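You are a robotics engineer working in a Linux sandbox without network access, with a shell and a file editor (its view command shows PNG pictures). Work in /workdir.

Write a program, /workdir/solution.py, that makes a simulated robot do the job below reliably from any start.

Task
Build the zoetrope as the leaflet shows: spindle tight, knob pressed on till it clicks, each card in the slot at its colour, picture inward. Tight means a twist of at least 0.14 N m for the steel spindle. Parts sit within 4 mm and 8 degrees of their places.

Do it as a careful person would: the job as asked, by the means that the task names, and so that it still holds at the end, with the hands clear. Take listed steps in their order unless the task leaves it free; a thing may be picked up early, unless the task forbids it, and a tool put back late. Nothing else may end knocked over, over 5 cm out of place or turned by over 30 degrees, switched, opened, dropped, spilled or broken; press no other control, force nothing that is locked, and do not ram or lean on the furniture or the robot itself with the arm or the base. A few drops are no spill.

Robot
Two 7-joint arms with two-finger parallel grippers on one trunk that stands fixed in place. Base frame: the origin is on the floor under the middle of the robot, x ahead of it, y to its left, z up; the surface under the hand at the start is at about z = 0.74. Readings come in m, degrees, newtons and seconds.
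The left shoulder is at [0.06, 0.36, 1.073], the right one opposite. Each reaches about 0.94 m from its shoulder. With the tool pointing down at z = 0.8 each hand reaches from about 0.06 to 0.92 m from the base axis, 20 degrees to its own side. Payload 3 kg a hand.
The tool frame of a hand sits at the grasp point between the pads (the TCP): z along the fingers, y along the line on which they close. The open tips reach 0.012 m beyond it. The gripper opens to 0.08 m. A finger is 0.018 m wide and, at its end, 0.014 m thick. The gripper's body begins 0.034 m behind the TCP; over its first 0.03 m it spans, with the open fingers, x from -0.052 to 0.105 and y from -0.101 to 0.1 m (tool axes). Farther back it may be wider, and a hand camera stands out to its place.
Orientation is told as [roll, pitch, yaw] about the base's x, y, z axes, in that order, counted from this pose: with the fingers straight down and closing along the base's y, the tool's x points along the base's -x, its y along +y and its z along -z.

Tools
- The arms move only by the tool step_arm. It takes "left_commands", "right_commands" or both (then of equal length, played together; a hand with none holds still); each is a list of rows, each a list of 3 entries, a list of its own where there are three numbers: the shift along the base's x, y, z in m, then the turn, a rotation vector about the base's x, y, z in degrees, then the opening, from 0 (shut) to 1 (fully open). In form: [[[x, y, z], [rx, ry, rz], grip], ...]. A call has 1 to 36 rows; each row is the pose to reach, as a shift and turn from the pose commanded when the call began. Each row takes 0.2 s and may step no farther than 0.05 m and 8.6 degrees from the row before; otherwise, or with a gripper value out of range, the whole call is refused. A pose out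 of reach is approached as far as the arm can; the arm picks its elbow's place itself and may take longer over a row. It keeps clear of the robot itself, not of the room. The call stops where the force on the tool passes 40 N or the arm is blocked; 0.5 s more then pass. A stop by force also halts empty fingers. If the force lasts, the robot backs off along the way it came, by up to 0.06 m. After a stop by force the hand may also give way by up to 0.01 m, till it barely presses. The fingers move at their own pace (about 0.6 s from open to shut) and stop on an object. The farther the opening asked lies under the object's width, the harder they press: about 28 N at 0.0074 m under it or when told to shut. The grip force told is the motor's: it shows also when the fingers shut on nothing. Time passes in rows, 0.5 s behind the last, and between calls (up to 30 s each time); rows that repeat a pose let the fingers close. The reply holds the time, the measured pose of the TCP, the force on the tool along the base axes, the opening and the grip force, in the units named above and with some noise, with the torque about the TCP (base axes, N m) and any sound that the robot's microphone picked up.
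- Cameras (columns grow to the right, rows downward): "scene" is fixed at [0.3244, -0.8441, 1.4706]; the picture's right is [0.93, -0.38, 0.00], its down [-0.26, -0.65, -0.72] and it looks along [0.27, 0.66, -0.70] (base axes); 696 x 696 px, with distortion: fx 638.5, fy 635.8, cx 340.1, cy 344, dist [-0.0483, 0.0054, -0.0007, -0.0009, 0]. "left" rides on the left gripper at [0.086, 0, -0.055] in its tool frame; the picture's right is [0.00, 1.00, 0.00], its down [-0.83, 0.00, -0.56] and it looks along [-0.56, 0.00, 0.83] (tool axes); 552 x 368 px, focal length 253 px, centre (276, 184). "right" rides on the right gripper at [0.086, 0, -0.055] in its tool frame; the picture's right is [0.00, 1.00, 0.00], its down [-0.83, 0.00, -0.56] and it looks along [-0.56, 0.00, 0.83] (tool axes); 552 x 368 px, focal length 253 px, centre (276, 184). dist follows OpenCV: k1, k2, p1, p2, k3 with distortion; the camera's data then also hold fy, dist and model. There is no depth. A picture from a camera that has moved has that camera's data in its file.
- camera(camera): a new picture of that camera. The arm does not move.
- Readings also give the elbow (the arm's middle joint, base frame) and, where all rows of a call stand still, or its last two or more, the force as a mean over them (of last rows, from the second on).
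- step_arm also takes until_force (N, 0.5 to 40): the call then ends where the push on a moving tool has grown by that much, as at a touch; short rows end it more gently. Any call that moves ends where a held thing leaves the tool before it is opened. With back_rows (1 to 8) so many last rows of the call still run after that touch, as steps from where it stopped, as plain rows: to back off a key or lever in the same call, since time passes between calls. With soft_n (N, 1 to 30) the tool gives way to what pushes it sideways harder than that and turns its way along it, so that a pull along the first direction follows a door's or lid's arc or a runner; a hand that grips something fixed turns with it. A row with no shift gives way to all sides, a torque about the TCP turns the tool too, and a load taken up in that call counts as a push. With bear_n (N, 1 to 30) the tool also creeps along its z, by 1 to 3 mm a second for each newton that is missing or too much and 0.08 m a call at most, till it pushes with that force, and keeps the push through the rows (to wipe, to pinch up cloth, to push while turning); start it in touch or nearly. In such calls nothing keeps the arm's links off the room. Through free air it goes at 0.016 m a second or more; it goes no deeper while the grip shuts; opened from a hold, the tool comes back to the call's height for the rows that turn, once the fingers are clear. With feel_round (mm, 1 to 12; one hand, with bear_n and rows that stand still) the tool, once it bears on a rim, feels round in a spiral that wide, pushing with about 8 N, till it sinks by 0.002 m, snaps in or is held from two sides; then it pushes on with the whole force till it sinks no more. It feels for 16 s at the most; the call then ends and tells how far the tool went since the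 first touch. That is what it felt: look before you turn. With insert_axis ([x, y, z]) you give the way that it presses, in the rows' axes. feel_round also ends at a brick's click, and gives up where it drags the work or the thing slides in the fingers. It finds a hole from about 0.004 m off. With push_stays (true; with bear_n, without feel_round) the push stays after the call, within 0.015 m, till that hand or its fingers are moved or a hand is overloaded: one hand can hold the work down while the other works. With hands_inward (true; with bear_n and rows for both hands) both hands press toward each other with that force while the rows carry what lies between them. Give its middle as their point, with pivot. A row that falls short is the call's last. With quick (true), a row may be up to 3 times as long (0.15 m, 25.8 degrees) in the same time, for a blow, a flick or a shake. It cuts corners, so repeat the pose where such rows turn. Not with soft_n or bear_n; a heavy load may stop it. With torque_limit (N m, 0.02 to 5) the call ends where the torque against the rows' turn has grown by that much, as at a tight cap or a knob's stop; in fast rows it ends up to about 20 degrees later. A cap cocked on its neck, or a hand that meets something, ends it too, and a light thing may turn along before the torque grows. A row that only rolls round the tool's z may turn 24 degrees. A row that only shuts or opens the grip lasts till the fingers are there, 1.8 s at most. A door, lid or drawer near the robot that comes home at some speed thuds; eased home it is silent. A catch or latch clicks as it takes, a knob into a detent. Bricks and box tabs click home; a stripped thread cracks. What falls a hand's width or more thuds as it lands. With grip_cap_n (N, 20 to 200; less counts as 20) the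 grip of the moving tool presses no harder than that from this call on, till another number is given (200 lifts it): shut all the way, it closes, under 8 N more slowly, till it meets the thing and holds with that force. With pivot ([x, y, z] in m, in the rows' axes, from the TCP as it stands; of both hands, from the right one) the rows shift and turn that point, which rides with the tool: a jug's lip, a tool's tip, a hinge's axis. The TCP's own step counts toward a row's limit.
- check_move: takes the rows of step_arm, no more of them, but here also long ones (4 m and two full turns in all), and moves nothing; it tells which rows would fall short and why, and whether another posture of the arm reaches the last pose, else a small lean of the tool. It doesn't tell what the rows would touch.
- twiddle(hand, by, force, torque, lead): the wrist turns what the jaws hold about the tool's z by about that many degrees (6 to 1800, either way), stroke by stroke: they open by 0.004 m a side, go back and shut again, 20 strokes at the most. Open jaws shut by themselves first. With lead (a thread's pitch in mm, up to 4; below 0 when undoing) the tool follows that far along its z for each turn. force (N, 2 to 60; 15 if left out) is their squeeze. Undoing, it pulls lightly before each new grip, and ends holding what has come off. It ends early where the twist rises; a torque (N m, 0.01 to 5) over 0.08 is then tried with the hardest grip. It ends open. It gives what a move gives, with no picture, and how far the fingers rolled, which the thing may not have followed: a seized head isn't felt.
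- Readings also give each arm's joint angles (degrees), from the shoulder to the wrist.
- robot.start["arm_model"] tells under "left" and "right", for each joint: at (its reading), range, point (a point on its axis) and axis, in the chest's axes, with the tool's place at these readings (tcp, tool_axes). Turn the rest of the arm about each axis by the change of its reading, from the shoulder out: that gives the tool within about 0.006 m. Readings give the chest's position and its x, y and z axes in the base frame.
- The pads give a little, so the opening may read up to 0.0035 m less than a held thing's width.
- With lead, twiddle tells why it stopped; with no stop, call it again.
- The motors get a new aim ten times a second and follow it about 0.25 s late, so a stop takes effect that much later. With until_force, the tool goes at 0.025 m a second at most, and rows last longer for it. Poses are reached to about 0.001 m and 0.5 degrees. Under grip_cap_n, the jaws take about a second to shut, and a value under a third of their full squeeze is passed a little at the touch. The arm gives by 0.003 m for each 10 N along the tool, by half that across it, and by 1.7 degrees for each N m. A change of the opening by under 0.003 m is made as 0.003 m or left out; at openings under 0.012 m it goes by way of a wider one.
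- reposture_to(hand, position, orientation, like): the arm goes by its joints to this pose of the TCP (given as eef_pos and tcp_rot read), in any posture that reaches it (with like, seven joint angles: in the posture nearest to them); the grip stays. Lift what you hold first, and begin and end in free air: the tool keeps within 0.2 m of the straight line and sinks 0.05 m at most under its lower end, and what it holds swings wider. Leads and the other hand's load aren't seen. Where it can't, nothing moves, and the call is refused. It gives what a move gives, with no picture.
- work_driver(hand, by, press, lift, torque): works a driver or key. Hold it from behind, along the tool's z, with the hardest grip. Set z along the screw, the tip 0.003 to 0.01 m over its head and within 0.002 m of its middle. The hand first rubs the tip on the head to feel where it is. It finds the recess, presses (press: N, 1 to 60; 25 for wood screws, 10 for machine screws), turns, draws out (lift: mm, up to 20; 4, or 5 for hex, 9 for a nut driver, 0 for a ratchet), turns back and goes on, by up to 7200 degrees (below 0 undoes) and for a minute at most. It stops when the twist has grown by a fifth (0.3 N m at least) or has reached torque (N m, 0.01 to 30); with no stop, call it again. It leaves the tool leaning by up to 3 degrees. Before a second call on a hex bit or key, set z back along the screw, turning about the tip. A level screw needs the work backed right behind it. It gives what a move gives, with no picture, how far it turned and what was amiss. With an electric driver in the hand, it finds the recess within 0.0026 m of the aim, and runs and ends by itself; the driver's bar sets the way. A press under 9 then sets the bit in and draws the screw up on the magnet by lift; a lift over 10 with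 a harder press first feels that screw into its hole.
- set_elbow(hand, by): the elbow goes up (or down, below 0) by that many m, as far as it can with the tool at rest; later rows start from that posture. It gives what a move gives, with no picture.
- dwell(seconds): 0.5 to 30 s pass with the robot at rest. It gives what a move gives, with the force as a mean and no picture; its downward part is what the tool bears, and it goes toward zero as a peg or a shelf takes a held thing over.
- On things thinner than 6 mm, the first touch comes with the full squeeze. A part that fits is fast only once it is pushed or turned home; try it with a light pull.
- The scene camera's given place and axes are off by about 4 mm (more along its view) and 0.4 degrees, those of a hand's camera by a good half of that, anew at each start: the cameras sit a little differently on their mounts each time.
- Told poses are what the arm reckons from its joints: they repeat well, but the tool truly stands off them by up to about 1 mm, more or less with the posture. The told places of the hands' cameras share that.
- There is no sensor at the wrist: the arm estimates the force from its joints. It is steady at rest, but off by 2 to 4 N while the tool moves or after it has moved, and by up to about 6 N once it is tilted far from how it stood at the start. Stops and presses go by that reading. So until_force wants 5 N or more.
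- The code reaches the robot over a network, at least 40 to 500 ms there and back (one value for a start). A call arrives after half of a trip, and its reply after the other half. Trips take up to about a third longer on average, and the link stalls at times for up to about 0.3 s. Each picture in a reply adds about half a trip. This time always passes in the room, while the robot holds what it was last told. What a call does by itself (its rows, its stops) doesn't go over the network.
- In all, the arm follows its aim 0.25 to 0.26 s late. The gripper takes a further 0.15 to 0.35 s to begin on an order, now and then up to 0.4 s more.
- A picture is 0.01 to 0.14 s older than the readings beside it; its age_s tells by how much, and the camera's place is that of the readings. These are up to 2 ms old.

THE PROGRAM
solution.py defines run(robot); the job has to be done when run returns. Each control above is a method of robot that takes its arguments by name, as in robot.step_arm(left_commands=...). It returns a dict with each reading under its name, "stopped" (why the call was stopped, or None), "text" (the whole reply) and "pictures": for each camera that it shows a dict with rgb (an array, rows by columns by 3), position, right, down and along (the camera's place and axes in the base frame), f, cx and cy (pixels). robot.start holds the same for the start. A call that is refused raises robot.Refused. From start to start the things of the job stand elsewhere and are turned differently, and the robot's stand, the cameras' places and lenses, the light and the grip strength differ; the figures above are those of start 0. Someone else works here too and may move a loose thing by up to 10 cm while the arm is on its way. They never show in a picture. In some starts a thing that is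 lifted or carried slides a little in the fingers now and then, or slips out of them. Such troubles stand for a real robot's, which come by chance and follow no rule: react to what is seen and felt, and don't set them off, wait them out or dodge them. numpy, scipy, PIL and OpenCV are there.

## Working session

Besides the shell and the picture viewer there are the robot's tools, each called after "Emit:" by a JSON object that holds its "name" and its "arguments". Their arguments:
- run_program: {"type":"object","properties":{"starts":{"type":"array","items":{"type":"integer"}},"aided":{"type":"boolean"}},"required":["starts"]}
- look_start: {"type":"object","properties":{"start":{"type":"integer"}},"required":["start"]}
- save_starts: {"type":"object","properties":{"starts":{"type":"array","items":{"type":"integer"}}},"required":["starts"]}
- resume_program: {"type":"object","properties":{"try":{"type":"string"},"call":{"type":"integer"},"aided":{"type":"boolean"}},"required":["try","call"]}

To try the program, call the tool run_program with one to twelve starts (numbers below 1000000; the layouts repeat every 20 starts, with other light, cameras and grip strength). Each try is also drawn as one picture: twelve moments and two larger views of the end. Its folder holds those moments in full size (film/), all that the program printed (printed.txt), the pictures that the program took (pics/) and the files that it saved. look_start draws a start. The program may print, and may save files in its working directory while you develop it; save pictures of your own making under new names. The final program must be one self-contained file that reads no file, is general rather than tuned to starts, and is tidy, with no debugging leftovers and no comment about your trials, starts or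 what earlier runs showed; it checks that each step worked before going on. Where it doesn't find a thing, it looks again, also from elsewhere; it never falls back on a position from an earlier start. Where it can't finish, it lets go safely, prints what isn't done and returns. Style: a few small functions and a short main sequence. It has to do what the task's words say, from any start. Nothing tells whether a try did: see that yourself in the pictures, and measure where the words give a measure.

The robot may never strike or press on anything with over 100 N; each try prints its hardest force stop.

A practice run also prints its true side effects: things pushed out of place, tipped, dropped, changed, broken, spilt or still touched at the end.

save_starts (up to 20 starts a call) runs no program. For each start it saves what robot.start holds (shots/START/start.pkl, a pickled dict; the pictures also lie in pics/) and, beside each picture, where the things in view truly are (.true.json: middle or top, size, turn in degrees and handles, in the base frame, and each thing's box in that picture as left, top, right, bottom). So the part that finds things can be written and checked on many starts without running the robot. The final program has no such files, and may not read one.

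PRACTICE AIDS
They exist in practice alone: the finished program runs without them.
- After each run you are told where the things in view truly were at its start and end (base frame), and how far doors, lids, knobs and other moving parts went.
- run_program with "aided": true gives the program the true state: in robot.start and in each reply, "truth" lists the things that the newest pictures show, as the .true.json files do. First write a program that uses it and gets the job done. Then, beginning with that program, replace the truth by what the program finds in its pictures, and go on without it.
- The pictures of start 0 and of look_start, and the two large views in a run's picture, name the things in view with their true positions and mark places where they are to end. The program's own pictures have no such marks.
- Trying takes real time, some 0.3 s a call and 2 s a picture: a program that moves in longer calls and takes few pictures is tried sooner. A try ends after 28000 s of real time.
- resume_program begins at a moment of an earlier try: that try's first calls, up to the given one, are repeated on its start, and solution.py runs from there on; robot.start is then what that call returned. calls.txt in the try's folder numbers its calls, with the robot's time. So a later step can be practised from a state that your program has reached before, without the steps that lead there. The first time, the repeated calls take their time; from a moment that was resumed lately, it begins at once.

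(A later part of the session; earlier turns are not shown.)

```bash
cd /workdir; cat sol/50_bench.py sol/60_hands.py
```

```text
Grip = namedtuple("Grip", "pos ang gap width")
SURE = {FOOT: 0.45, SPINDLE: 0.38, RING: 0.35, KNOB: 0.35, DISH: 0.42, CARD: 0.4, RACK: 0.3, FALLEN: 0.25,
        TABLE_EDGE: 0.55}  # the scores from which things count as seen
HOLD = {FOOT: (0.036, 0.07), SPINDLE: (0.037, 0.026), RING: (0.0085, 0.036), KNOB: (0.009, 0.036),
        DISH: (0.022, 0.05), CARD: (-0.006, 0.022)}  # the TCP's height over an upright part's origin; the opening


class Bench:
    """The robot and what it knows of the table."""

    def __init__(self, robot):
        self.robot, self.left, self.right = robot, Arm(robot, "left"), Arm(robot, "right")
        self.arms = (self.left, self.right)
        self.foot = self.dish = self.rack = self.wood = self.edge = None
        self.guesses, self.cards, self.fallen, self.built, self.searches = {}, {}, {}, [], 0
        self.tried = []  # where and at what yaw the hands have gone for a part, so that a new try differs

    def other(self, arm):
        return self.left if arm is self.right else self.right

    def arm_for(self, point):
        """The arm on that side of the table, with the other one out of its way."""
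        across = point[1] > 0.13 or point[1] > 0 and self.right.spare(point + 0.2 * UP) < 0
        return self.use(self.left if across else self.right)

    def use(self, arm):
        idle = self.other(arm)
        if abs(idle.pos[1]) < 0.3 or idle.pos[0] > 0.42:
            idle.park()
        return arm

    def nearest(self):
        """The arm that is nearer to the work."""
        return min(self.arms, key=lambda arm: apart(arm.pos, self.foot.pos))

    def tries(self, pos, span, yaw=None):
        """How often a hand has already gone to within a span of a place, at a yaw or at any."""
        return sum(apart(pos, old) < span for old, turn in self.tried if yaw is None or abs(yaw - turn) < 10)

    def placed(self):
        """The cards that stand in the dish."""
        return [slot_of(self.dish, colour) for colour in COLOURS if colour in self.built]

    def upright_cards(self):
        return self.placed() + [racked(self.rack, index) for index in self.cards.values()]

    def obstacles(self, *but):
        """Points on everything that stands about, but for some shapes."""
        parts = [self.foot, self.dish, self.rack, *[finds[0] for finds in self.guesses.values() if finds]]
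        if "spindle" in self.built:
            parts.append(Part(SPINDLE, [*self.foot.pos[:2], SEATS["spindle"]]))
        parts = [part for part in parts if part.shape not in but] + self.upright_cards()
        return np.vstack([self.wood] + [part.at(part.shape.hull()) for part in parts])

    def remoteness(self, place):
        """By how much the foot would stand too far there for the hands to work all round it."""
        return max(0.097 - self.left.spare(place + 0.14 * UP), 0.07 - self.right.spare(place + 0.14 * UP))


def sweep(arm, xs, ys, attempt):
    """Pictures from a grid of places over the table, which differ from one attempt to the next."""
    views = []
    for row, y in enumerate(ys):
        for x in xs[::1 - 2 * (row % 2)]:
            arm.go(np.array([x + 0.02 * attempt, y + 0.04 * attempt, 0.99]), [15 * attempt * arm.sign], 0.0)
            views.append(arm.look())
    return views


def spot_loose(bench, shape, views, places, count):
    """Finds of a small part at the places beside the dish or in the mounted dish; the best first."""
    for part in [bench.dish] if shape is SPINDLE else [bench.dish, bench.foot]:
        places = places[apart(places, part.pos) > part.shape.radius + 0.003 + abs(part.pos[2] - BOARD) / 2]
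    finds = spot_small(shape, views, places, (TABLE, BOARD), count)
    if shape is SPINDLE:  # it may have fallen into the foot's hole
        loose = Part(SPINDLE, [*bench.foot.pos[:2], SEATS["spindle"] + THREAD])
        finds.append(best_of([tipped(loose, 12, yaw, 0) for yaw in range(0, 360, 30)], facing(views, loose.pos), 0.008))
    if "dish" in bench.built:
        floor = np.vstack([circle(radius, 0.014)[:, :3] for radius in np.arange(0.026, 0.06, 0.003)])
        for find in spot_small(shape, views, bench.dish.at(floor), [SEATS["dish"] + 0.005], 3):
            finds.append(Part(shape, find.pos, find.rot, 0.65 * find.score))  # the dots look much like a knob
    return ranked(finds)


def survey_parts(bench, attempt=0):
    """Look over the table for the foot and for the parts that are still loose."""
    arm = bench.use(bench.right)
    xs = (0.44, 0.62) if attempt < 2 else (0.28, 0.44, 0.6)
    views = sweep(arm, xs, (-0.49, -0.27, -0.05), attempt)
    if "dish" in bench.built:
        bench.dish = spot_dish(views, area((0.44, 0.84), (-0.25, 0.25), 0, 0.005), SEATS["dish"])
    else:
        bench.foot = spot_foot(views, area((0.42, 0.88), (-0.3, 0.25), BOARD, 0.005))
        bench.dish = spot_loose_dish(views, area((0.42, 0.86), (-0.64, 0.16), 0, 0.006))
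    if not arm.mount.any():
        fit(bench.dish, views, [0.004, 0.004, 0, 0, 0, 3], calibrate=arm)
    bench.wood = spot_wood(views, area((0.38, 0.9), (-0.66, 0.3), BOARD, 0.002))
    places = area((xs[0] - 0.05, 0.82), (-0.62, 0.16 + 0.04 * attempt), 0.76, 0.002)
    bench.guesses = {shape: spot_loose(bench, shape, views, places, 6)
                     for shape in (SPINDLE, RING, KNOB) if shape.name not in bench.built}


def survey_cards(bench):
    """Look over the rack and tell the cards that are still in it by their colours."""
    x, y = bench.rack.pos[:2] if bench.rack else (0.66, 0.32)
    views = sweep(bench.use(bench.left), (x - 0.17, min(x - 0.01, 0.72)), (y + 0.08, y - 0.12), bench.searches % 3)
    rack, bench.searches = spot_rack(views, (x, y)), bench.searches + 1
    if rack.score < SURE[RACK]:
        raise Mishap("the rack is not to be seen")
    cards = [follow(racked(rack, k), facing(views, racked(rack, k).pos), 0.004) for k in range(12)]
    cards = {k: card for k, card in enumerate(cards) if card.score > SURE[CARD]}
    bench.rack, bench.cards = rack, name_cards(cards, views, [name for name in COLOURS if name not in bench.built])


def survey(bench):
    for attempt in range(3):
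        survey_parts(bench, attempt)
        if bench.foot.score > SURE[FOOT] and bench.dish.score > SURE[DISH]:
            break
    else:
        raise Mishap("the foot or the dish is not to be seen")
    survey_cards(bench)


def inspect(bench, guess):
    """Look at a loose part from two sides. Returns what is found near there, and the pictures."""
    arm, middle = bench.arm_for(guess.pos), np.r_[guess.pos[:2], np.clip(guess.pos[2], 0.765, 0.81)]
    arm.gap = 0.08
    yaw = heading(middle - arm.shoulder)
    views = [arm.look_at(middle, yaw + side, -10, 0.19) for side in (-35, 35)]
    if guess.shape is DISH:
        finds = [spot_loose_dish(views, middle + grid(0.12, 0.005))]
    else:
        finds = spot_loose(bench, guess.shape, views, np.r_[middle[:2], 0.765] + grid(0.12, 0.002), 3)
    return finds[0] if finds else Part(guess.shape, middle), views


def locate(bench, shape):
    """Find a loose part and measure it from close by; search the table anew if it has gone."""
    for attempt, least in enumerate(SURE[shape] * np.array([1, 1, 0.85])):
        for guess in [bench.dish] if shape is DISH else bench.guesses[shape][:attempt + 1]:
            for _ in range(2):
                part, views = inspect(bench, guess)
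                if part.score > least and apart(part.pos, guess.pos) < 0.025:
                    remember(bench, part)
                    return part, views
                guess = part if part.score > least else guess
        survey_parts(bench, attempt + 1)
    raise Mishap(f"the {shape.name} is not to be found")


def remember(bench, part):
    if part.shape is FOOT:
        bench.foot = part
    elif part.shape is DISH:
        bench.dish = part
    elif part.shape is not CARD:
        bench.guesses[part.shape] = [part]


def see_base(bench, view):
    """Measure where the work stands: by its foot, or by its dish once that is on. Tells whether it is seen."""
    on = "dish" in bench.built
    cards = bench.placed() + [arm.carried() for arm in bench.arms if arm.held and arm.held.shape is CARD]
    view = view.without([card.at(CARD.sway) for card in cards])
    base = follow(bench.dish if on else bench.foot, [view])
    if base.score < SURE[base.shape] or on and not dots_agree(base, view):
        places = bench.foot.pos + 0.02 * UP + grid(0.13, 0.004)
        base = spot_dish([view], places, SEATS["dish"]) if on else spot_foot([view], places)
    if base.score > SURE[base.shape]:
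        bench.foot = Part(FOOT, [*base.pos[:2], TABLE])
        remember(bench, base)
    return base.score > SURE[base.shape]


def find_base(bench):
    """Look for the work with a free hand, from afar and from several sides, and then from close by."""
    arm = bench.use(bench.left if bench.right.held else bench.right)
    for side in (0, -40, 40):
        yaw = heading(bench.foot.pos - arm.shoulder) + side
        look = lambda distance: arm.look_at(bench.foot.pos + 0.04 * UP, yaw, 10, distance)
        if see_base(bench, look(0.33)) and see_base(bench, look(0.24)):
            return
    raise Mishap("the work is not to be found")


def watch_base(bench, view):
    """Make sure by a picture that the work still stands where it did. Returns its axis."""
    old = bench.foot
    if not see_base(bench, view):
        find_base(bench)
        raise Mishap("the work was out of sight")
    if apart(bench.foot.pos, old.pos) > 0.004:
        raise Mishap("the work has moved")
    return bench.foot.pos * [1, 1, 0]


def dots_agree(dish, view):
    """Whether the dots show their colours where the dish's turn puts them."""
    pixels = view.project(dish.at([0.056 * slot_side(k) + 0.0055 * UP for k in range(12)]))
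    seen = sample(view.clear, pixels) > 0.99
    tones = sample(view.lab, pixels)
    misfit = lambda turn: np.median(np.linalg.norm((tones - np.roll(TONES, turn, 0))[seen, 1:], axis=1))
    return seen.sum() > 3 and min(range(12), key=misfit) == 0


def calibrate(bench, arm):
    """Fit the mount of an arm's camera to pictures of the foot from several sides and heights."""
    bench.use(arm)
    arm.gap, views = 0.08, []
    for shift, height, turn in [(-0.08, 0.9, -70), (0.08, 0.9, -70), (0, 0.83, -70), (0, 0.86, 20),
                                (0, 0.83, 110), (0, 0.92, 110)]:
        yaw = arm.easy_yaw(bench.foot.pos) + turn * arm.sign
        arm.go(bench.foot.pos * [1, 1, 0] + [0, shift * arm.sign, height], [yaw], over=0.83 if views else 0.92)
        views.append(arm.look())
    before = arm.mount
    bench.foot = spot_foot(views[-2:], bench.foot.pos + 0.02 * UP + grid(0.13, 0.005))
    foot = fit(bench.foot, views, [0.01, 0.01, 0, 0, 0, 0], calibrate=arm, reaches=(12, 8, 5, 3, 2, 2))
    singles = [follow(foot, [view]) for view in views]
    if any(single.score < SURE[FOOT] or apart(single.pos, foot.pos) > 0.001 for single in singles):
        arm.mount = before
        raise Mishap("the pictures of the foot disagree")
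    bench.foot = foot


def clearance(cloud, pos, ang, gap):
    """How near the hand comes to the points, at a pose."""
    boxes = [((-0.03, -0.1, -0.12), (0.03, 0.1, -0.034)), ((-0.052, -0.02, -0.073), (-0.03, 0.02, -0.038)),
             ((0.03, -0.015, -0.07), (0.105, 0.015, -0.04)), ((-0.055, -0.055, -0.25), (0.055, 0.055, -0.1)),
             ((-0.009, gap / 2, -0.008), (0.009, gap / 2 + 0.014, 0.012)),
             ((-0.011, gap / 2, -0.034), (0.011, gap / 2 + 0.028, -0.008))]
    local = (cloud[(cloud[:, 2] > pos[2] - 0.012) & (apart(cloud, pos) < 0.22)] - pos) @ frame(*ang)
    local[:, 1] = abs(local[:, 1])
    outside = [np.maximum(np.array(low) - local, local - np.array(high)).max(1) for low, high in boxes]
    return np.min(outside, initial=0.1)


def grips(arm, part):
    """The ways to take a part from where it rests."""
    shape, (rise, gap), easy = part.shape, HOLD[part.shape], arm.easy_yaw(part.pos)
    if shape is CARD:
        angles = [Rotation.from_matrix(part.rot @ turned(side)).as_euler("ZYX", degrees=True) for side in (-90, 90)]
        return [Grip(part.at(rise * UP), (wrapped(yaw, easy), *tilt), gap, shape.width) for yaw, *tilt in angles]
    if standing(part):
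        pos = part.at((rise if part.axis[2] > 0 else -0.012) * UP)
        if arm.spare(pos) < 0.02:
            return [Grip(pos, (heading(pos - arm.shoulder), -25, 0), gap, shape.width)]
        yaws = arm.sign * np.arange(-75, 106, 15)
        leans = [np.degrees(np.arctan(part.axis @ turned(yaw) / part.axis[2])) for yaw in yaws]
        return [Grip(pos, (yaw, pitch, -roll), gap, shape.width) for yaw, (pitch, roll, _) in zip(yaws, leans)]
    if shape is SPINDLE:
        slope = np.degrees(np.arcsin(part.axis[2]))
        angles = [(wrapped(heading(part.axis) - 90 * side, easy), 0, slope * side) for side in (1, -1)]
        return [Grip(part.pos - 0.0172 * frame(*ang)[:, 2], ang, 0.025, 0.014) for ang in angles]
    level = unit(part.axis * [1, 1, 0])
    return [Grip(part.pos + 0.004 * UP + shift * level, (wrapped(heading(level) + side, easy), -8, 0), gap, shape.width)
            for shift in (0, -0.003, 0.003, -0.006, 0.006, -0.008, 0.008) for side in (0, 180)]


def safest_grip(bench, arm, part):
    """Which of the grips keeps the hand clear of things, with its wrist at ease and its slim side ahead."""
    cloud = bench.obstacles(part.shape)
    cloud = cloud[apart(cloud, part.pos) > part.shape.radius + 0.002]

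    def merit(grip):
        strain = max(abs(grip.ang[0] - arm.easy_yaw(grip.pos)) - 150, 0) + 0.1 * abs(grip.ang[0])
        strain += 3000 * apart(grip.pos, part.pos) + 20 * bench.tries(grip.pos, 0.0015, grip.ang[0])
        return min(clearance(cloud, *grip[:3]), 0.007) - 0.0001 * strain

    return int(np.argmax([merit(grip) for grip in grips(arm, part)]))


def shut_on(arm, part, width):
    """Close the fingers on a part and make sure that it is between them."""
    arm.jaws(0.0)
    if not width - max(0.0012, 0.15 * width) < arm.width < width + 0.003:
        raise Mishap(f"the fingers missed the {part.shape.name}")
    arm.held, arm.looks, arm.grip_width = arm.in_tool(part), None, arm.width


def grasp(arm, part, grip, lift=0.06):
    """Go to a grip from over it, or from beyond a card's end; take the part and lift it."""
    back = part.axis if part.shape is CARD or part.axis[2] > 0.85 else UP
    arm.free(grip.pos + 0.028 * back, [wrapped(grip.ang[0], arm.ang[0]), *grip.ang[1:]])
    if arm.touch(grip.pos, 7):
        if (arm.tcp - grip.pos) @ back > 0.003:
            raise Mishap(f"the fingers met something before the {part.shape.name}")
        arm.move(arm.pos + 0.001 * back)
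    shut_on(arm, part, grip.width)
    regard(arm)
    arm.plan(arm.pos + 0.02 * UP, step=0.01).free(arm.pos + lift * UP)


def pick(bench, arm, part, views):
    """Take a part with its safest grip, after a last look from right over it; or first move the dish off it."""
    choice = safest_grip(bench, arm, part)
    grip = grips(arm, part)[choice]
    if part.shape is KNOB and part.pos[2] < 0.79 and clearance(bench.dish.at(DISH.hull()), *grip[:3]) < 0:
        shove_work(bench, part)
        return find_base(bench)
    arm.go(grip.pos + 0.045 * UP, grip.ang, grip.gap)
    view = arm.look()
    here, about = (scan(part, [view], grid(span, 0.001)).score for span in (0.003, 0.02))
    bench.tried.append((grip.pos, grip.ang[0]))
    again = bench.tries(grip.pos, 0.009) > 1  # found there once more, it is only half hidden from here
    if here < max(0.5 * SURE[part.shape], 0.65 * about) and not again:
        raise Mishap(f"the {part.shape.name} is no longer where it was")
    part = refit(part, views + [view])
    grasp(arm, part, grips(arm, part)[choice])


def holder(bench):
    """The arm that has a part between its fingers, if any."""
    for arm in bench.arms:
        if arm.held and arm.width < 0.5 * arm.grip_width:
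            arm.held = None
    return next((arm for arm in bench.arms if arm.held), None)


def regard(arm, view=None):
    """Follow a slide or swivel of the held part in the fingers, by how its look has changed since they shut on it."""
    if arm.held.shape is CARD:  # its own hand sees it edge on
        return
    before, view = arm.looks or arm.held, view or arm.look()
    now = spot_gripped(arm, before, view, 0)
    if arm.looks and now.shape is SPINDLE and standing(before) and now.score < 0.45:
        swivelled = ranked(spot_gripped(arm, before, view, swivel) for swivel in range(-80, 81, 4))[0]
        now = swivelled if swivelled.score > now.score + 0.06 else now
    if arm.looks and (np.linalg.norm(now.pos - before.pos) > 0.001 or np.linalg.norm(now.axis - before.axis) > 0.04):
        arm.held = Part(now.shape, arm.held.pos + now.pos - before.pos, now.rot @ before.rot.T @ arm.held.rot)
        arm.looks = now
    arm.looks = arm.looks or now


def show_card(bench, arm):
    """Let the other hand see how a card sits in the fingers, and on which face and end its picture is."""
    for yaw in (0, 180 * arm.sign):
        bench.use(arm).go(np.array([0.5, -0.12 * arm.sign, 1.0]), [yaw], over=1.0)
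        views = [bench.other(arm).look_at(arm.tcp - 0.035 * UP, -side * arm.sign, -40, 0.27) for side in (65, 85)]
        card = spot_held(arm, views)
        if card.score < SURE[CARD]:
            raise Mishap("the held card is not to be seen")
        end = card_end(card, UP)
        way = picture_way(end, views[1])
        arm.held = arm.in_tool(end if way > 0 else card_end(card, -UP))  # upside down, a finger may hide the ball
        if way:
            return


def release(arm, gap, back):
    """Open the fingers and draw the hand back along itself."""
    arm.jaws(gap)
    arm.held = None
    arm.plan(arm.pos - 0.015 * arm.axes[:, 2], step=0.008).free(arm.pos - back * arm.axes[:, 2])


def free_place(bench, arm, ang, gap, near):
    """A place on the table, near a point, where the hand has room at an orientation."""
    cloud = bench.obstacles(arm.held.shape)[::3]
    places = area((0.45, 0.7), (-0.55, 0.2), TABLE + 0.014, 0.025)
    room = [min(clearance(cloud, place, ang, gap), apart(cloud, place).min() - 0.04, 0.02) for place in places]
    place = places[np.argmax(np.array(room) - 0.01 * apart(places, near) - 0.002 * bench.tries(places, 0.06, ang[0]))]
    bench.tried.append((place, ang[0]))
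    return place


def lay_flat(bench, arm):
    """Set a ring or knob that was taken on its edge down aslant, so that it settles on its face."""
    ang = (170 * arm.sign, 44, 0)
    place = free_place(bench, arm, ang, 0.05, arm.shoulder + [0.44, 0.26 * arm.sign, 0])
    arm.free(arm.above(0.99))
    arm.swing(np.r_[place[:2], 0.99], ang)
    arm.free(place + 0.03 * UP)
    arm.move(place - 0.004 * UP, step=0.002, until_force=5)
    arm.move(arm.pos + 0.001 * UP)
    remember(bench, arm.carried())
    release(arm, 0.045, 0.07)
    arm.free(arm.above(0.92))


def put_down(bench, name):
    """Let go of a held part on a free place of the table."""
    arm = holder(bench)
    if arm:
        place = free_place(bench, bench.use(arm), [0], 0.06, arm.shoulder + [0.42, 0, 0])
        arm.go(place + 0.09 * UP, [0], over=0.98)
        arm.touch(place)
        remember(bench, arm.carried())
        bench.fallen[name] = place
        release(arm, arm.width + 0.02, 0.1)


def hand_over(bench, giver):
    """Pass a lying spindle or an upturned knob or card to the other hand, which takes it from its top."""
    taker, shape, sign = bench.other(giver), giver.held.shape, giver.sign
    if shape is SPINDLE:
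        giving, taking = (0 if giver.held.axis[1] * sign > 0 else 180 * sign, 0, 0), (-90 * sign, -102, 0)
    else:
        giving, taking = (0, 0, 90 * sign), (0, 0, -90 * sign) if shape is CARD else (90 * sign, 90, 0)
    rise, gap = HOLD[shape]
    bench.use(giver).go(np.array([0.5, -0.02 * sign, 1.04]), giving, over=1.0)
    regard(giver)
    way = frame(*taking)[:, 2]
    part = giver.carried()
    taker.park()
    taker.swing(part.at(rise * UP) - 0.14 * way, taking)
    taker.free(part.at(rise * UP) - 0.04 * way, gap=gap)
    if taker.touch(part.at(rise * UP), 7):
        taker.free(taker.pos - 0.09 * way)
        raise Mishap(f"the other hand bumped into the {shape.name}")
    try:
        shut_on(taker, part, shape.width)
    except Mishap:
        release(taker, gap, 0.09)
        raise
    regard(taker)
    release(giver, 0.045, 0.06)
    giver.free(giver.pos - [0, 0.1 * sign, 0])
    giver.park()
    taker.swing(np.array([0.5, 0.04 * sign, 1.04]), [0])


def fetch(bench, shape):
    """Get a part into a hand, the right way up. Returns that arm."""
    for _ in range(6):
        arm = holder(bench)
        if arm is None:
            part, views = locate(bench, shape)
            pick(bench, views[0].arm, part, views)
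        elif arm.held.axis[2] < -0.8:
            return bench.use(arm)
        elif shape is SPINDLE or arm.held.axis[2] > 0.8:
            hand_over(bench, arm)
        else:
            lay_flat(bench, arm)
    raise Mishap(f"the {shape.name} does not come the right way up")


def upright(arm, yaw):
    """The tool's orientation at which the held part stands upright."""
    return yaw, np.degrees(np.arctan2(arm.held.axis[0], -arm.held.axis[2])), 0.0


def carry(arm, goal, yaw, over=0.92):
    """Bring the held part's origin to a point, upright."""
    ang = upright(arm, yaw)
    arm.go(goal - frame(*ang) @ arm.held.pos, ang, over=over)


def lower(arm, goal, yaw, entry, slack):
    """Lower the held part from just over its entry to the goal, feeling for the hole if it stands on a rim.

    Tells whether it has come to rest on something, within the slack over the goal.
    """
    carry(arm, np.r_[goal[:2], entry + 0.008], yaw)
    arm.free(arm.pos + (goal - arm.carried().pos) * [1, 1, 0])
    above = lambda: arm.carried().pos[2] - goal[2]
    rests = arm.touch(arm.pos - above() * UP)
    for force in (6, 9) if arm.held.shape is CARD else (6,):  # rubbing on the way in may be taken for a touch
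        if above() > slack:
            rests = arm.touch(arm.pos - above() * UP, force)
    if above() > slack and arm.held.shape is not CARD:
        arm.move(hold=2, bear_n=8, feel_round=4)
        arm.pos = arm.tcp
        rests = arm.touch(arm.pos - above() * UP)
    if above() > slack:
        raise Mishap(f"the {arm.held.shape.name} does not go in")
    return rests
```

```bash
cd /workdir; cat sol/65_fallen.py
```

```text
SHOVES = [(180, 60, 0.806), (0, -47, 0.812)]  # a hand at the dish's rim: its yaw from the push, pitch and height


def look_for_card(bench, colour, place, span):
    """The best find of a fallen card about a place, in three pictures taken toward the work."""
    arms = bench.arms[::1 if place[1] > bench.foot.pos[1] - 0.03 else -1]
    arm = bench.use(max(arms, key=lambda arm: min(arm.spare(place + 0.2 * UP), 0.0)))
    easy, arm.gap = arm.easy_yaw(place), 0.0
    yaw = easy + np.clip(wrapped(heading(bench.foot.pos - place) - easy), -105, 105)
    views = [arm.look_at(place, yaw + side, 10, 0.31) for side in (-50, 0, 50)]
    hiding = [card.at(CARD.sway) for card in bench.upright_cards()]
    return spot_fallen([view.without(hiding) for view in views], place, span, colour, bench.dish)


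def find_card(bench, colour):
    """Find a fallen card where it is expected, or else search the table, the nearest parts first."""
    known = [(bench.fallen.pop(colour), 0.06)] if colour in bench.fallen else []
    near = known[0][0] if known else np.r_[bench.foot.pos[:2] + [0, 0.11], BOARD]
    places = sorted([near, *area((0.42, 0.7), (-0.3, 0.6), BOARD, 0.27)], key=lambda place: apart(place, near))
    for place, span in known + [(place, 0.15) for place in places]:
        card = look_for_card(bench, colour, place, span)
        if card.score > 0.7 * SURE[FALLEN] and apart(card.pos, place) > 0.04:
            card = look_for_card(bench, colour, card.pos, 0.03)
        if card.score > SURE[FALLEN]:
            bench.fallen[colour] = card.pos
            return card
    raise Blocked("the card is not to be found")


def find_edge(bench):
    """Measure the table's left edge at the end of the lane, from other sides too if it does not show."""
    arm, shifts = bench.use(bench.left), np.arange(-0.2, 0.2, 0.002)[:, None] * [0, 1, 0]
    trials = [Part(TABLE_EDGE, [LANE, 0.68, TABLE], turned(yaw)) for yaw in range(-12, 13, 2)]
    for side in (0, 40, -40):
        views = [arm.look_at(np.array([LANE, y, TABLE]), side, 20, 0.31) for y in (0.58, 0.72)]
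        edge = ranked(scan(trial, views, shifts) for trial in trials)[0]
        if edge.score > SURE[TABLE_EDGE]:
            return fit(edge, views, [0, 0.002, 0, 0, 0, 2])
    raise Blocked("the table's edge is not to be seen")


def surroundings(bench, part, *but):
    """Points on what stands near a fallen part, with the leaflet as a slope behind it."""
    leaflet = area((0, 0.12), (-0.4, 0.6), 0, 0.01) @ [[1, 0, 1.5], [0, 1, 0], [0, 0, 0]]
    cloud = np.vstack([bench.obstacles(*but)[::2], leaflet + [max(0.8, part.pos[0] + 0.04), 0, TABLE]])
    return cloud[apart(cloud, part.pos) < 0.45]


def workable(arm, cloud, places, angles, gap):
    """Whether the arm reaches all of some poses with its hand clear of the points."""
    return all(0.015 < arm.spare(pos, ang) < 0.5 and abs(ang[0] - arm.easy_yaw(pos)) < 162
               and clearance(cloud, pos, ang, gap) > 0.003 for pos, ang in zip(places, np.resize(angles, (99, 3))))


def take_card(bench, card):
    """Take a card by its faces if an end stands up free or juts over the table's edge. Tells whether it did."""
    end, ways = card_end(card, UP), []
    if end.axis[2] > 0.85:
        cloud, approach = surroundings(bench, card), np.outer([0, 0.025, 0.05], end.axis)
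        ways = [(arm, grip) for arm in bench.arms for grip in grips(arm, end)
                if workable(arm, cloud, grip.pos + approach, grip.ang, grip.gap)]
    elif bench.edge:
        outward = bench.edge.rot[:, 1]
        end = card_end(card, outward)
        if end.axis @ outward > 0.94 and (end.pos - bench.edge.pos) @ outward > 0.023:
            end = Part(CARD, [*end.pos[:2], TABLE + 0.001], turned(heading(end.axis), 90))
            ways = [(bench.left, grip) for grip in grips(bench.left, end) if grip.ang[2] < 0]
    for arm, grip in ways[:1]:
        bench.use(arm).go(grip.pos + 0.05 * end.axis, grip.ang, grip.gap, over=0.96)
        grasp(arm, end, grip, lift=0.1)
    return bool(ways)


def slides(bench, card):
    """Shifts and turns that bring a lying card on: along the lane and endwise over the table's edge, or to the lane."""
    if card.pos[0] < LANE + 0.06:
        bench.edge = bench.edge or find_edge(bench)
        outward = bench.edge.rot[:, 1]
        shift = (bench.edge.pos - 0.013 * outward - card.pos) * [1, 1, 0]
        turn = wrapped(2 * (heading(outward) - heading(card.axis))) / 2
        if abs(turn) > 15 + 450 * np.linalg.norm(shift):  # it turns with the fingers only while it slides
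            shift = -0.1 * outward
        length = min(np.linalg.norm(shift), 0.22)
        yield length * unit(shift), np.clip(turn, -450 * length, 450 * length)
    merit = lambda shift: (0.5 * min(abs((card.pos + shift - bench.foot.pos)[1]), 0.16)
                           - abs(card.pos[0] + shift[0] - LANE) - 0.1 * np.linalg.norm(shift))
    shifts = [length * turned(way)[:, 0] for way in range(0, 360, 15) for length in np.arange(0.04, 0.23, 0.03)]
    yield from ((shift, 0) for shift in sorted(shifts, key=merit)[::-1] if merit(shift) > merit(0 * UP) + 0.01)


def way_is_free(cloud, card, shift, turn):
    """Whether nothing new comes to stand out over a card as it slides."""
    def over(share, margin):
        x, y, z = ((cloud - card.pos - share * shift) @ turned(share * turn) @ card.rot).T
        height = x * np.sign(card.rot[2, 0])
        return (0.003 < height) & (height < 0.027) & (abs(y) < 0.018 + margin) & (abs(z) < 0.042 + margin)

    return not any((over(share, 0.002) & ~over(0, 0.01)).any() for share in np.linspace(0.1, 1, 10))


def presses(bench, card, cloud):
    """The poses at which a hand's shut fingers can bear on the lowest parts of a card, the plainest first."""
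    spots = card.at(np.outer([0, -0.028, 0.028], UP))
    for pitch in (0, -14, 40):
        for spot in spots[spots[:, 2] < spots[:, 2].min() + 0.003]:
            for arm in sorted(bench.arms, key=lambda arm: apart(arm.shoulder, spot)):
                for side in sorted(range(-150, 151, 15), key=abs):
                    ang = np.array([arm.easy_yaw(spot) + side, pitch, 0])
                    pos = spot - frame(*ang) @ [-0.009 * np.sign(pitch), 0, 0.012]
                    if workable(arm, cloud, pos + np.outer([0, 0.025, 0.05, 0.1], UP), ang, 0.0):
                        yield arm, pos, ang


def drag(arm, pos, ang, shift, turn):
    """Bear lightly on a card with the shut fingers and draw it along."""
    arm.go(pos + 0.02 * UP, ang, 0.0, over=0.94)
    if not arm.move(pos - 0.008 * UP, step=0.001, until_force=5):
        raise Mishap("the fingers find no card")
    pressed = arm.pos - 0.003 * UP
    arm.plan(pressed, step=0.001).move(pressed + shift, ang + [turn, 0, 0], step=0.007, turn=4)
    arm.plan(arm.pos + 0.02 * UP, step=0.01).free(arm.above(0.94))


def slide_card(bench, card, colour):
    """Slide a lying card one stretch toward the table's edge. Tells whether there was a way."""
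    cloud, shares = surroundings(bench, card), np.linspace(1, 0, 10)[:, None]
    starts = list(presses(bench, card, cloud)) if abs(card.axis[2]) < 0.45 and card.pos[2] < 0.78 else []
    for shift, turn in slides(bench, card) if starts else []:
        for arm, pos, ang in starts if way_is_free(cloud, card, shift, turn) else []:
            if workable(arm, cloud, np.r_[pos + shares * shift, [pos + shift + 0.04 * UP]],
                        ang + np.r_[shares, [[1]]] * [turn, 0, 0], 0.0):
                bench.fallen[colour] = card.pos + shift
                drag(bench.use(arm), pos, ang, shift, turn)
                return True
    return False


def shove_work(bench, part):
    """Push the work away from a part beside it, with the open fingers on the dish's rim. Tells whether it could."""
    foot = bench.foot.pos
    cloud = np.vstack([surroundings(bench, part, FOOT, DISH), part.at(part.shape.hull())])
    others, sides = cloud[apart(cloud, foot) > 0.11], sorted(range(-75, 76, 15), key=abs)
    for limit, side, arm, (yaw, pitch, height) in product((0.01, 0.045), sides, bench.arms, SHOVES):
        push = turned(heading(foot - part.pos) + side)[:, 0]
        goal, start = foot + 0.06 * push, np.r_[(foot - 0.115 * push)[:2], height]
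        ahead, ang = others[(others - foot) @ push > 0], (wrapped(heading(push) + yaw, arm.easy_yaw(start)), pitch, 0)
        if (bench.remoteness(goal) < limit and (apart(ahead, goal) > np.where(ahead[:, 2] > 0.79, 0.12, 0.072)).all()
                and workable(arm, cloud, start + np.outer([0, 0.04, 0.08], UP), ang, 0.06)
                and workable(arm, others, start + np.outer([0.04, 0.08], push), ang, 0.06)):
            bench.use(arm).go(start, ang, 0.06, over=0.98)
            arm.touch(start + 0.078 * push, 20)
            arm.plan(arm.pos - 0.02 * push, step=0.01).free(arm.pos - 0.02 * push + 0.17 * UP)
            return True
    return False


def retrieve(bench, colour):
    """Get a fallen card into a hand. It may be held only by its faces, so one that lies flat is slid to the edge."""
    for _ in range(20):
        if colour not in bench.fallen or apart(bench.fallen[colour], bench.foot.pos) < 0.3:
            find_base(bench)
        card = find_card(bench, colour)
        if take_card(bench, card):
            del bench.fallen[colour]
            return
        beside = 0.06 < apart(card.pos, bench.foot.pos) < 0.17 and card.pos[2] < 0.795
        if not slide_card(bench, card, colour) and not (beside and shove_work(bench, card)):
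            break
    raise Blocked("the fallen card is not to be got at")
```

```bash
cd /workdir; cat sol/70_steps.py sol/90_main.py
```

```text
def place_foot(bench):
    """Draw the foot nearer if it stands too far for the hands to work all round it."""
    arm = bench.use(bench.right)
    if not holder(bench):
        if bench.remoteness(bench.foot.pos) < 0:
            return
        find_base(bench)
        pick(bench, arm, bench.foot, [])
    cloud, places = bench.obstacles(FOOT)[::3], area((0.5, 0.74), (-0.15, 0.16), TABLE, 0.01)
    room = [min(np.min(apart(cloud, place) - 0.065 - (cloud[:, 2] > 0.8) * 0.05), 0.04)
            - max(bench.remoteness(place) + 0.03, 0) - 0.05 * apart(place, bench.foot.pos) for place in places]
    carry(arm, places[np.argmax(room)] + 0.015 * UP, arm.ang[0], over=0.83)
    arm.touch(arm.pos - 0.02 * UP, 8)
    bench.foot = Part(FOOT, [*arm.carried().pos[:2], TABLE])
    release(arm, 0.07, 0.07)


def over_base(bench, arm, height, yaw):
    """Carry the held part over the spindle's place, and measure both there. Returns that place."""
    carry(arm, bench.foot.pos * [1, 1, 0] + height * UP, yaw)
    view = arm.look()
    regard(arm, view)
    return watch_base(bench, view)


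def stroke(arm, middle):
    """Turn the gripped spindle clockwise through the wrist's range, bearing down on it."""
    arm.move(ang=(middle - 155, *arm.ang[1:]), turn=8.3 if abs(arm.ang[1]) > 0.01 else 23, bear_n=12)


def start_spindle(bench, spindle):
    """Set the spindle's stub in the foot and give it a first turn, so that the thread catches."""
    arm = fetch(bench, spindle)
    middle, caught = arm.easy_yaw(bench.foot.pos), SEATS["spindle"] + THREAD
    axis = over_base(bench, arm, 0.83, middle + 155)
    if abs(upright(arm, 0)[1]) > 20:
        put_down(bench, spindle.name)
        raise Mishap("the spindle has swivelled in the fingers")
    lower(arm, axis + (caught - 0.003) * UP, middle + 155, caught + 0.0015, 0.006)
    stroke(arm, middle)
    if arm.carried().pos[2] > caught:
        arm.move(ang=(middle + 155, *arm.ang[1:]))
        raise Mishap("the spindle's thread does not catch")
    release(arm, 0.026, 0.05)


def screw_spindle(bench):
    """Screw the spindle down by its shaft, stroke by stroke, till its collar lies on the foot."""
    arm, height = bench.use(bench.nearest()), SEATS["spindle"] + THREAD
    middle, (rise, gap) = arm.easy_yaw(bench.foot.pos), HOLD[SPINDLE]
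    for _ in range(12):
        arm.go(bench.foot.pos * [1, 1, 0] + (height + rise) * UP, [arm.ang[0]], gap)
        arm.free(ang=[middle + 155], turn=23)
        view = arm.look()
        axis = watch_base(bench, view)
        spindle = scan(Part(SPINDLE, axis), [view], np.outer(SEATS["spindle"] + np.arange(-0.001, 0.01, 0.0003), UP))
        before, height = height, fit(spindle, [view], [0, 0, 0.001, 0, 0, 0], reaches=(3, 2)).pos[2]
        arm.free(axis + (height + rise) * UP)
        shut_on(arm, spindle, SPINDLE.width)
        arm.held, start = None, arm.tcp[2]  # it is fast in the foot, not a load to be lifted
        stroke(arm, middle)
        stalled = before - height < 0.3 * PITCH or start - arm.tcp[2] > 2.2 * PITCH
        arm.jaws(gap)
        if stalled and height < SEATS["spindle"] + 0.0035:
            return arm.free(arm.above(0.92))
    raise Mishap("the spindle does not screw down")


def tighten_spindle(bench):
    """Turn the spindle by its collar, with a grip that slips once it is tight, till three strokes bear that out."""
    arm = bench.use(bench.right)
    arm.go(bench.foot.pos * [1, 1, 0] + 0.9 * UP, [arm.easy_yaw(bench.foot.pos) + 100], 0.048)
    collar, cloud = watch_base(bench, arm.look()) + 0.7915 * UP, bench.obstacles(FOOT, SPINDLE)
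    room = lambda yaw: min(0.01, *[clearance(cloud, collar, (yaw - turn, 55), 0.048) for turn in range(0, 76, 25)])
    yaw = max(arm.easy_yaw(collar) + np.arange(135, 60, -15), key=room)
    back = collar - 0.05 * frame(yaw, 55)[:, 2]
    arm.go(back, (yaw, 55), over=0.9)
    twists = []
    tight = lambda: len(twists) > 2 and np.mean(twists[-3:]) > 0.17
    while len(twists) < 9 and not tight():
        start = yaw - 15 * (len(twists) // 3)  # how well the pads bite depends on how they meet the collar
        arm.free(collar, (start, 55), step=0.012)
        arm.jaws(0.0, grip_cap_n=min(24 + 4 * len(twists), 40))
        if not 0.024 < arm.width < 0.031:
            break
        arm.plan(collar - 0.007 * UP, step=0.002).move(ang=(start - 45, 55), turn=4, hold=2)
        loaded = arm.torque[2]
        arm.move(gap=0.048, hold=2)
        twists.append(loaded - arm.torque[2])
    arm.jaws(0.048, grip_cap_n=200)
    arm.plan(arm.pos - 0.05 * arm.axes[:, 2], step=0.015).free([*arm.pos[:2] - 0.05 * arm.axes[:2, 2], 0.92])
    if not tight():
        raise Mishap("the spindle does not feel tight")


def fit_ring(bench, ring):
    """Thread the ring on the spindle and let it go just over the collar."""
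    arm = fetch(bench, ring)
    yaw = heading(bench.foot.pos - arm.shoulder)
    axis = over_base(bench, arm, 0.87, yaw)
    lower(arm, axis + (SPINDLE_TIP - 0.031 - arm.held.pos[2]) * UP, yaw, SPINDLE_TIP + 0.005, 0.01)
    release(arm, 0.04, 0.06)


def fit_dish(bench):
    """Thread the dish on the spindle, its first slot to the rack. It hides the foot, so it has to be felt to rest."""
    if holder(bench):
        find_base(bench)
    arm = fetch(bench, DISH)
    turn = wrapped(arm.ang[0] + FEED - heading(arm.carried().rot[:, 0]) - arm.easy_yaw(bench.foot.pos))
    yaw = arm.easy_yaw(bench.foot.pos) + np.clip(turn, -160, 160)
    carry(arm, bench.foot.pos * [1, 1, 0] + 0.86 * UP, yaw)
    regard(arm)
    if not lower(arm, bench.foot.pos * [1, 1, 0] + (SEATS["dish"] - 0.006) * UP, yaw, SPINDLE_TIP, 0.01):
        raise Mishap("the dish finds no spindle")
    release(arm, 0.05, 0.09)


def fit_knob(bench, knob):
    """Set the knob on the spindle's tip, as far as it goes lightly."""
    arm = fetch(bench, knob)
    yaw = heading(bench.foot.pos - arm.shoulder)
    axis = over_base(bench, arm, 0.885, yaw)
    lower(arm, axis + SEATS["knob"] * UP, yaw, SPINDLE_TIP + 0.009, 0.003)
    release(arm, 0.04, 0.06)


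def press_knob(bench):
    """Press on the knob with the shut fingers till it clicks."""
    arm = bench.use(bench.nearest())
    arm.go(bench.foot.pos * [1, 1, 0] + 0.91 * UP, [heading(bench.foot.pos - arm.shoulder)], 0.0)
    home = watch_base(bench, arm.look()) + (SEATS["knob"] + 0.009 + 0.012) * UP
    arm.free(home + 0.008 * UP)
    for depth in np.arange(0.002, 0.021, 0.002):
        if not arm.clicked and arm.force[2] < 31:
            arm.move(home - depth * UP, step=0.0015, hold=2)
    arm.free(arm.above(0.91), gap=0.04)
    if not arm.clicked:
        raise Mishap("the knob does not click")


def unrack(bench, colour):
    """Take a card from the rack, after a look at its face, so that the wrist is at ease there and at its slot."""
    arm, index = bench.use(bench.left), bench.cards[colour]
    place, slot = racked(bench.rack, index), slot_of(bench.dish, colour)
    turn = heading(slot.rot[:, 0]) - heading(place.rot[:, 0])
    strain = lambda yaw: max(abs(yaw - arm.easy_yaw(place.pos)), abs(wrapped(yaw + turn - arm.easy_yaw(slot.pos))))
    choice = np.argmin([strain(grip.ang[0]) for grip in grips(arm, place)])
    grip = grips(arm, place)[choice]
    arm.go(grip.pos + 0.05 * UP - 0.055 * place.rot[:, 0], grip.ang, grip.gap)
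    view = arm.look()
    rack = follow(bench.rack, [view], 0.01)
    place = racked(rack, index)
    card = ranked(follow(card, [view], 0.004) for card in leaning(place, (-2, 0, 2)))[0]
    seen = rack.score > SURE[RACK] and card.score > SURE[CARD]
    if not seen or colour not in name_cards({index: card}, [view], list(bench.cards)):
        del bench.cards[colour]
        raise Mishap(f"the {colour} card is no longer where it was")
    bench.rack, place.pos[:2] = rack, card.at(-0.075 * UP)[:2]
    grip = grips(arm, place)[choice]
    if ball(card, view)[0] < BALL:
        arm.free(arm.pos + 0.11 * place.rot[:, 0])
        if ball(card, arm.look())[0] > ball(card, view)[0]:
            place.rot = place.rot @ turned(180)
    grasp(arm, place, grip, lift=0.03)
    if scan(rack, [arm.look()], grid(0.003, 0.001)).score < 0.5 * rack.score:
        arm.touch(grip.pos + 0.001 * UP, 15)
        release(arm, grip.gap, 0.05)
        raise Mishap(f"the {colour} card sticks in the rack")
    del bench.cards[colour]
    return arm


def fetch_card(bench, colour):
    """Get a card into a hand by its top end, from the rack or from where it has fallen. Returns that arm."""
    if not holder(bench):
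        if colour not in bench.cards:
            survey_cards(bench)
        if colour in bench.cards:
            return unrack(bench, colour)
        retrieve(bench, colour)
    for _ in range(3):
        arm = holder(bench)
        if arm:
            show_card(bench, arm)
            if arm.held.axis[2] < 0:
                return bench.use(arm)
            hand_over(bench, arm)
    raise Mishap("the card does not come the right way up")


def fit_card(bench, colour):
    """Stand a card in the slot at its colour, and turn the dish by it till the next slot faces the rack."""
    arm = fetch_card(bench, colour)
    yaw_at = lambda slot: wrapped(heading(slot.rot[:, 0]) - 90 * np.sign(arm.held.rot[1, 0]), arm.easy_yaw(slot.pos))
    slot = slot_of(bench.dish, colour)
    carry(arm, slot.pos + 0.035 * UP, yaw_at(slot), over=0.98)
    axis = watch_base(bench, arm.look())
    slot = slot_of(bench.dish, colour)
    lower(arm, slot.pos, yaw_at(slot), SEATS["card"] + 0.013, 0.004)
    turn = wrapped(FEED + 30 - heading(slot.rot[:, 0]))
    if 0 < turn < 70 and colour != list(COLOURS)[-1] and arm.ang[0] + turn < arm.easy_yaw(slot.pos) + 160:
        arm.circle(axis, turn)
        bench.dish = Part(DISH, bench.dish.pos, turned(turn) @ bench.dish.rot)
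    release(arm, 0.016, 0.04)


def looks_over(bench, height):
    """Pictures from right over the work, from up to three sides."""
    arm = bench.nearest()
    turn = 60 * np.sign(arm.easy_yaw(bench.foot.pos) - arm.ang[0])
    for yaw in arm.ang[0] + turn * np.arange(3):
        over = max(height - 0.025, min(arm.pos[2], 0.92))
        bench.use(arm).go(bench.foot.pos * [1, 1, 0] + height * UP, [yaw], over=over)
        yield arm.look()


def check_small(bench, shape):
    """Make sure that the spindle, ring or knob sits on the work's axis."""
    heights = np.arange(-0.001, 0.002 if shape is RING else 0.011, 0.001)
    shifts = np.vstack([grid(0.001, 0.001) + height * UP for height in heights])
    for view in looks_over(bench, SEATS[shape.name] + 0.085):
        if not see_base(bench, view):
            find_base(bench)
            continue
        if scan(Part(shape, [*bench.foot.pos[:2], SEATS[shape.name]]), [view], shifts, 1.0).score > SURE[shape] + 0.06:
            del bench.guesses[shape]
            return
    raise Mishap(f"the {shape.name} is not in its place")


def check_dish(bench):
    for view in looks_over(bench, 0.91):
        dish = spot_dish([view], bench.foot.pos + grid(0.02, 0.004), SEATS["dish"])
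        if dish.score > SURE[DISH] and apart(dish.pos, bench.foot.pos) < 0.004:
            return remember(bench, dish)
    raise Mishap("the dish is not in its place")


def check_card(bench, colour):
    """Make sure that a card stands in its slot, its picture inward."""
    for view in looks_over(bench, 0.945):
        if not see_base(bench, view):
            find_base(bench)
            continue
        leans = leaning(slot_of(bench.dish, colour), range(-7, 8))
        card = ranked(scan(card, [view], grid(0.001, 0.001), 1.0) for card in leans)[0]
        if card.score > SURE[CARD] and ball(card, view)[0] > BALL:
            return
    raise Mishap(f"the {colour} card is not in its slot")


def recover(bench):
    """After a mishap, take the hands up into free air; one without a load opens first."""
    holder(bench)
    for arm in bench.arms:
        if arm.pos[2] < 0.9:
            if not arm.held and arm.gap < 0.015:
                arm.jaws(arm.width + 0.015, grip_cap_n=200)
            arm.plan(arm.pos + 0.02 * UP, step=0.01).free(arm.above(0.94))
        arm.unwind(60)


def succeeds(bench, name, action, *args):
    """Do something; after a mishap, tell of it and take the hands up."""
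    try:
        action(bench, *args)
        return True
    except (Mishap, ValueError, bench.robot.Refused) as mishap:  # a fit to no edges at all is a ValueError
        print(f"{name}: {mishap}")
    with suppress(Mishap, bench.robot.Refused):
        recover(bench)
    return False


def attempt(bench, name, step, check=None, *args):
    """Do a step, starting it anew till it has worked. Tells whether it is done."""
    try:
        for _ in range(6):
            done = succeeds(bench, name, step, *args)
            if check and not holder(bench):
                done = succeeds(bench, name, check, *args)
            if done:
                bench.built.append(name)
                return True
    except Blocked as reason:
        print(f"{name}: {reason}")
    succeeds(bench, name, put_down, name)
    return False


def run(robot):
    bench = Bench(robot)
    steps = [("survey", survey), ("foot", place_foot),
             ("right camera", calibrate, None, bench.right), ("left camera", calibrate, None, bench.left),
             ("spindle", start_spindle, check_small, SPINDLE), ("screwing", screw_spindle),
             ("tightening", tighten_spindle), ("ring", fit_ring, check_small, RING), ("dish", fit_dish, check_dish),
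             ("knob", fit_knob, check_small, KNOB), ("click", press_knob)]
    cards = [(colour, fit_card, check_card, colour) for colour in COLOURS]
    if all(attempt(bench, *step) for step in steps):
        for card in 3 * cards:  # a fallen card may come free only once others are out of the way
            if card[0] not in bench.built:
                attempt(bench, *card)
    for arm in bench.arms:
        succeeds(bench, "parking", lambda _: arm.park())
    missing = [name for name, *_ in steps + cards if name not in bench.built]
    print("Not done: " + ", ".join(missing) if missing else "The zoetrope is built.")
```

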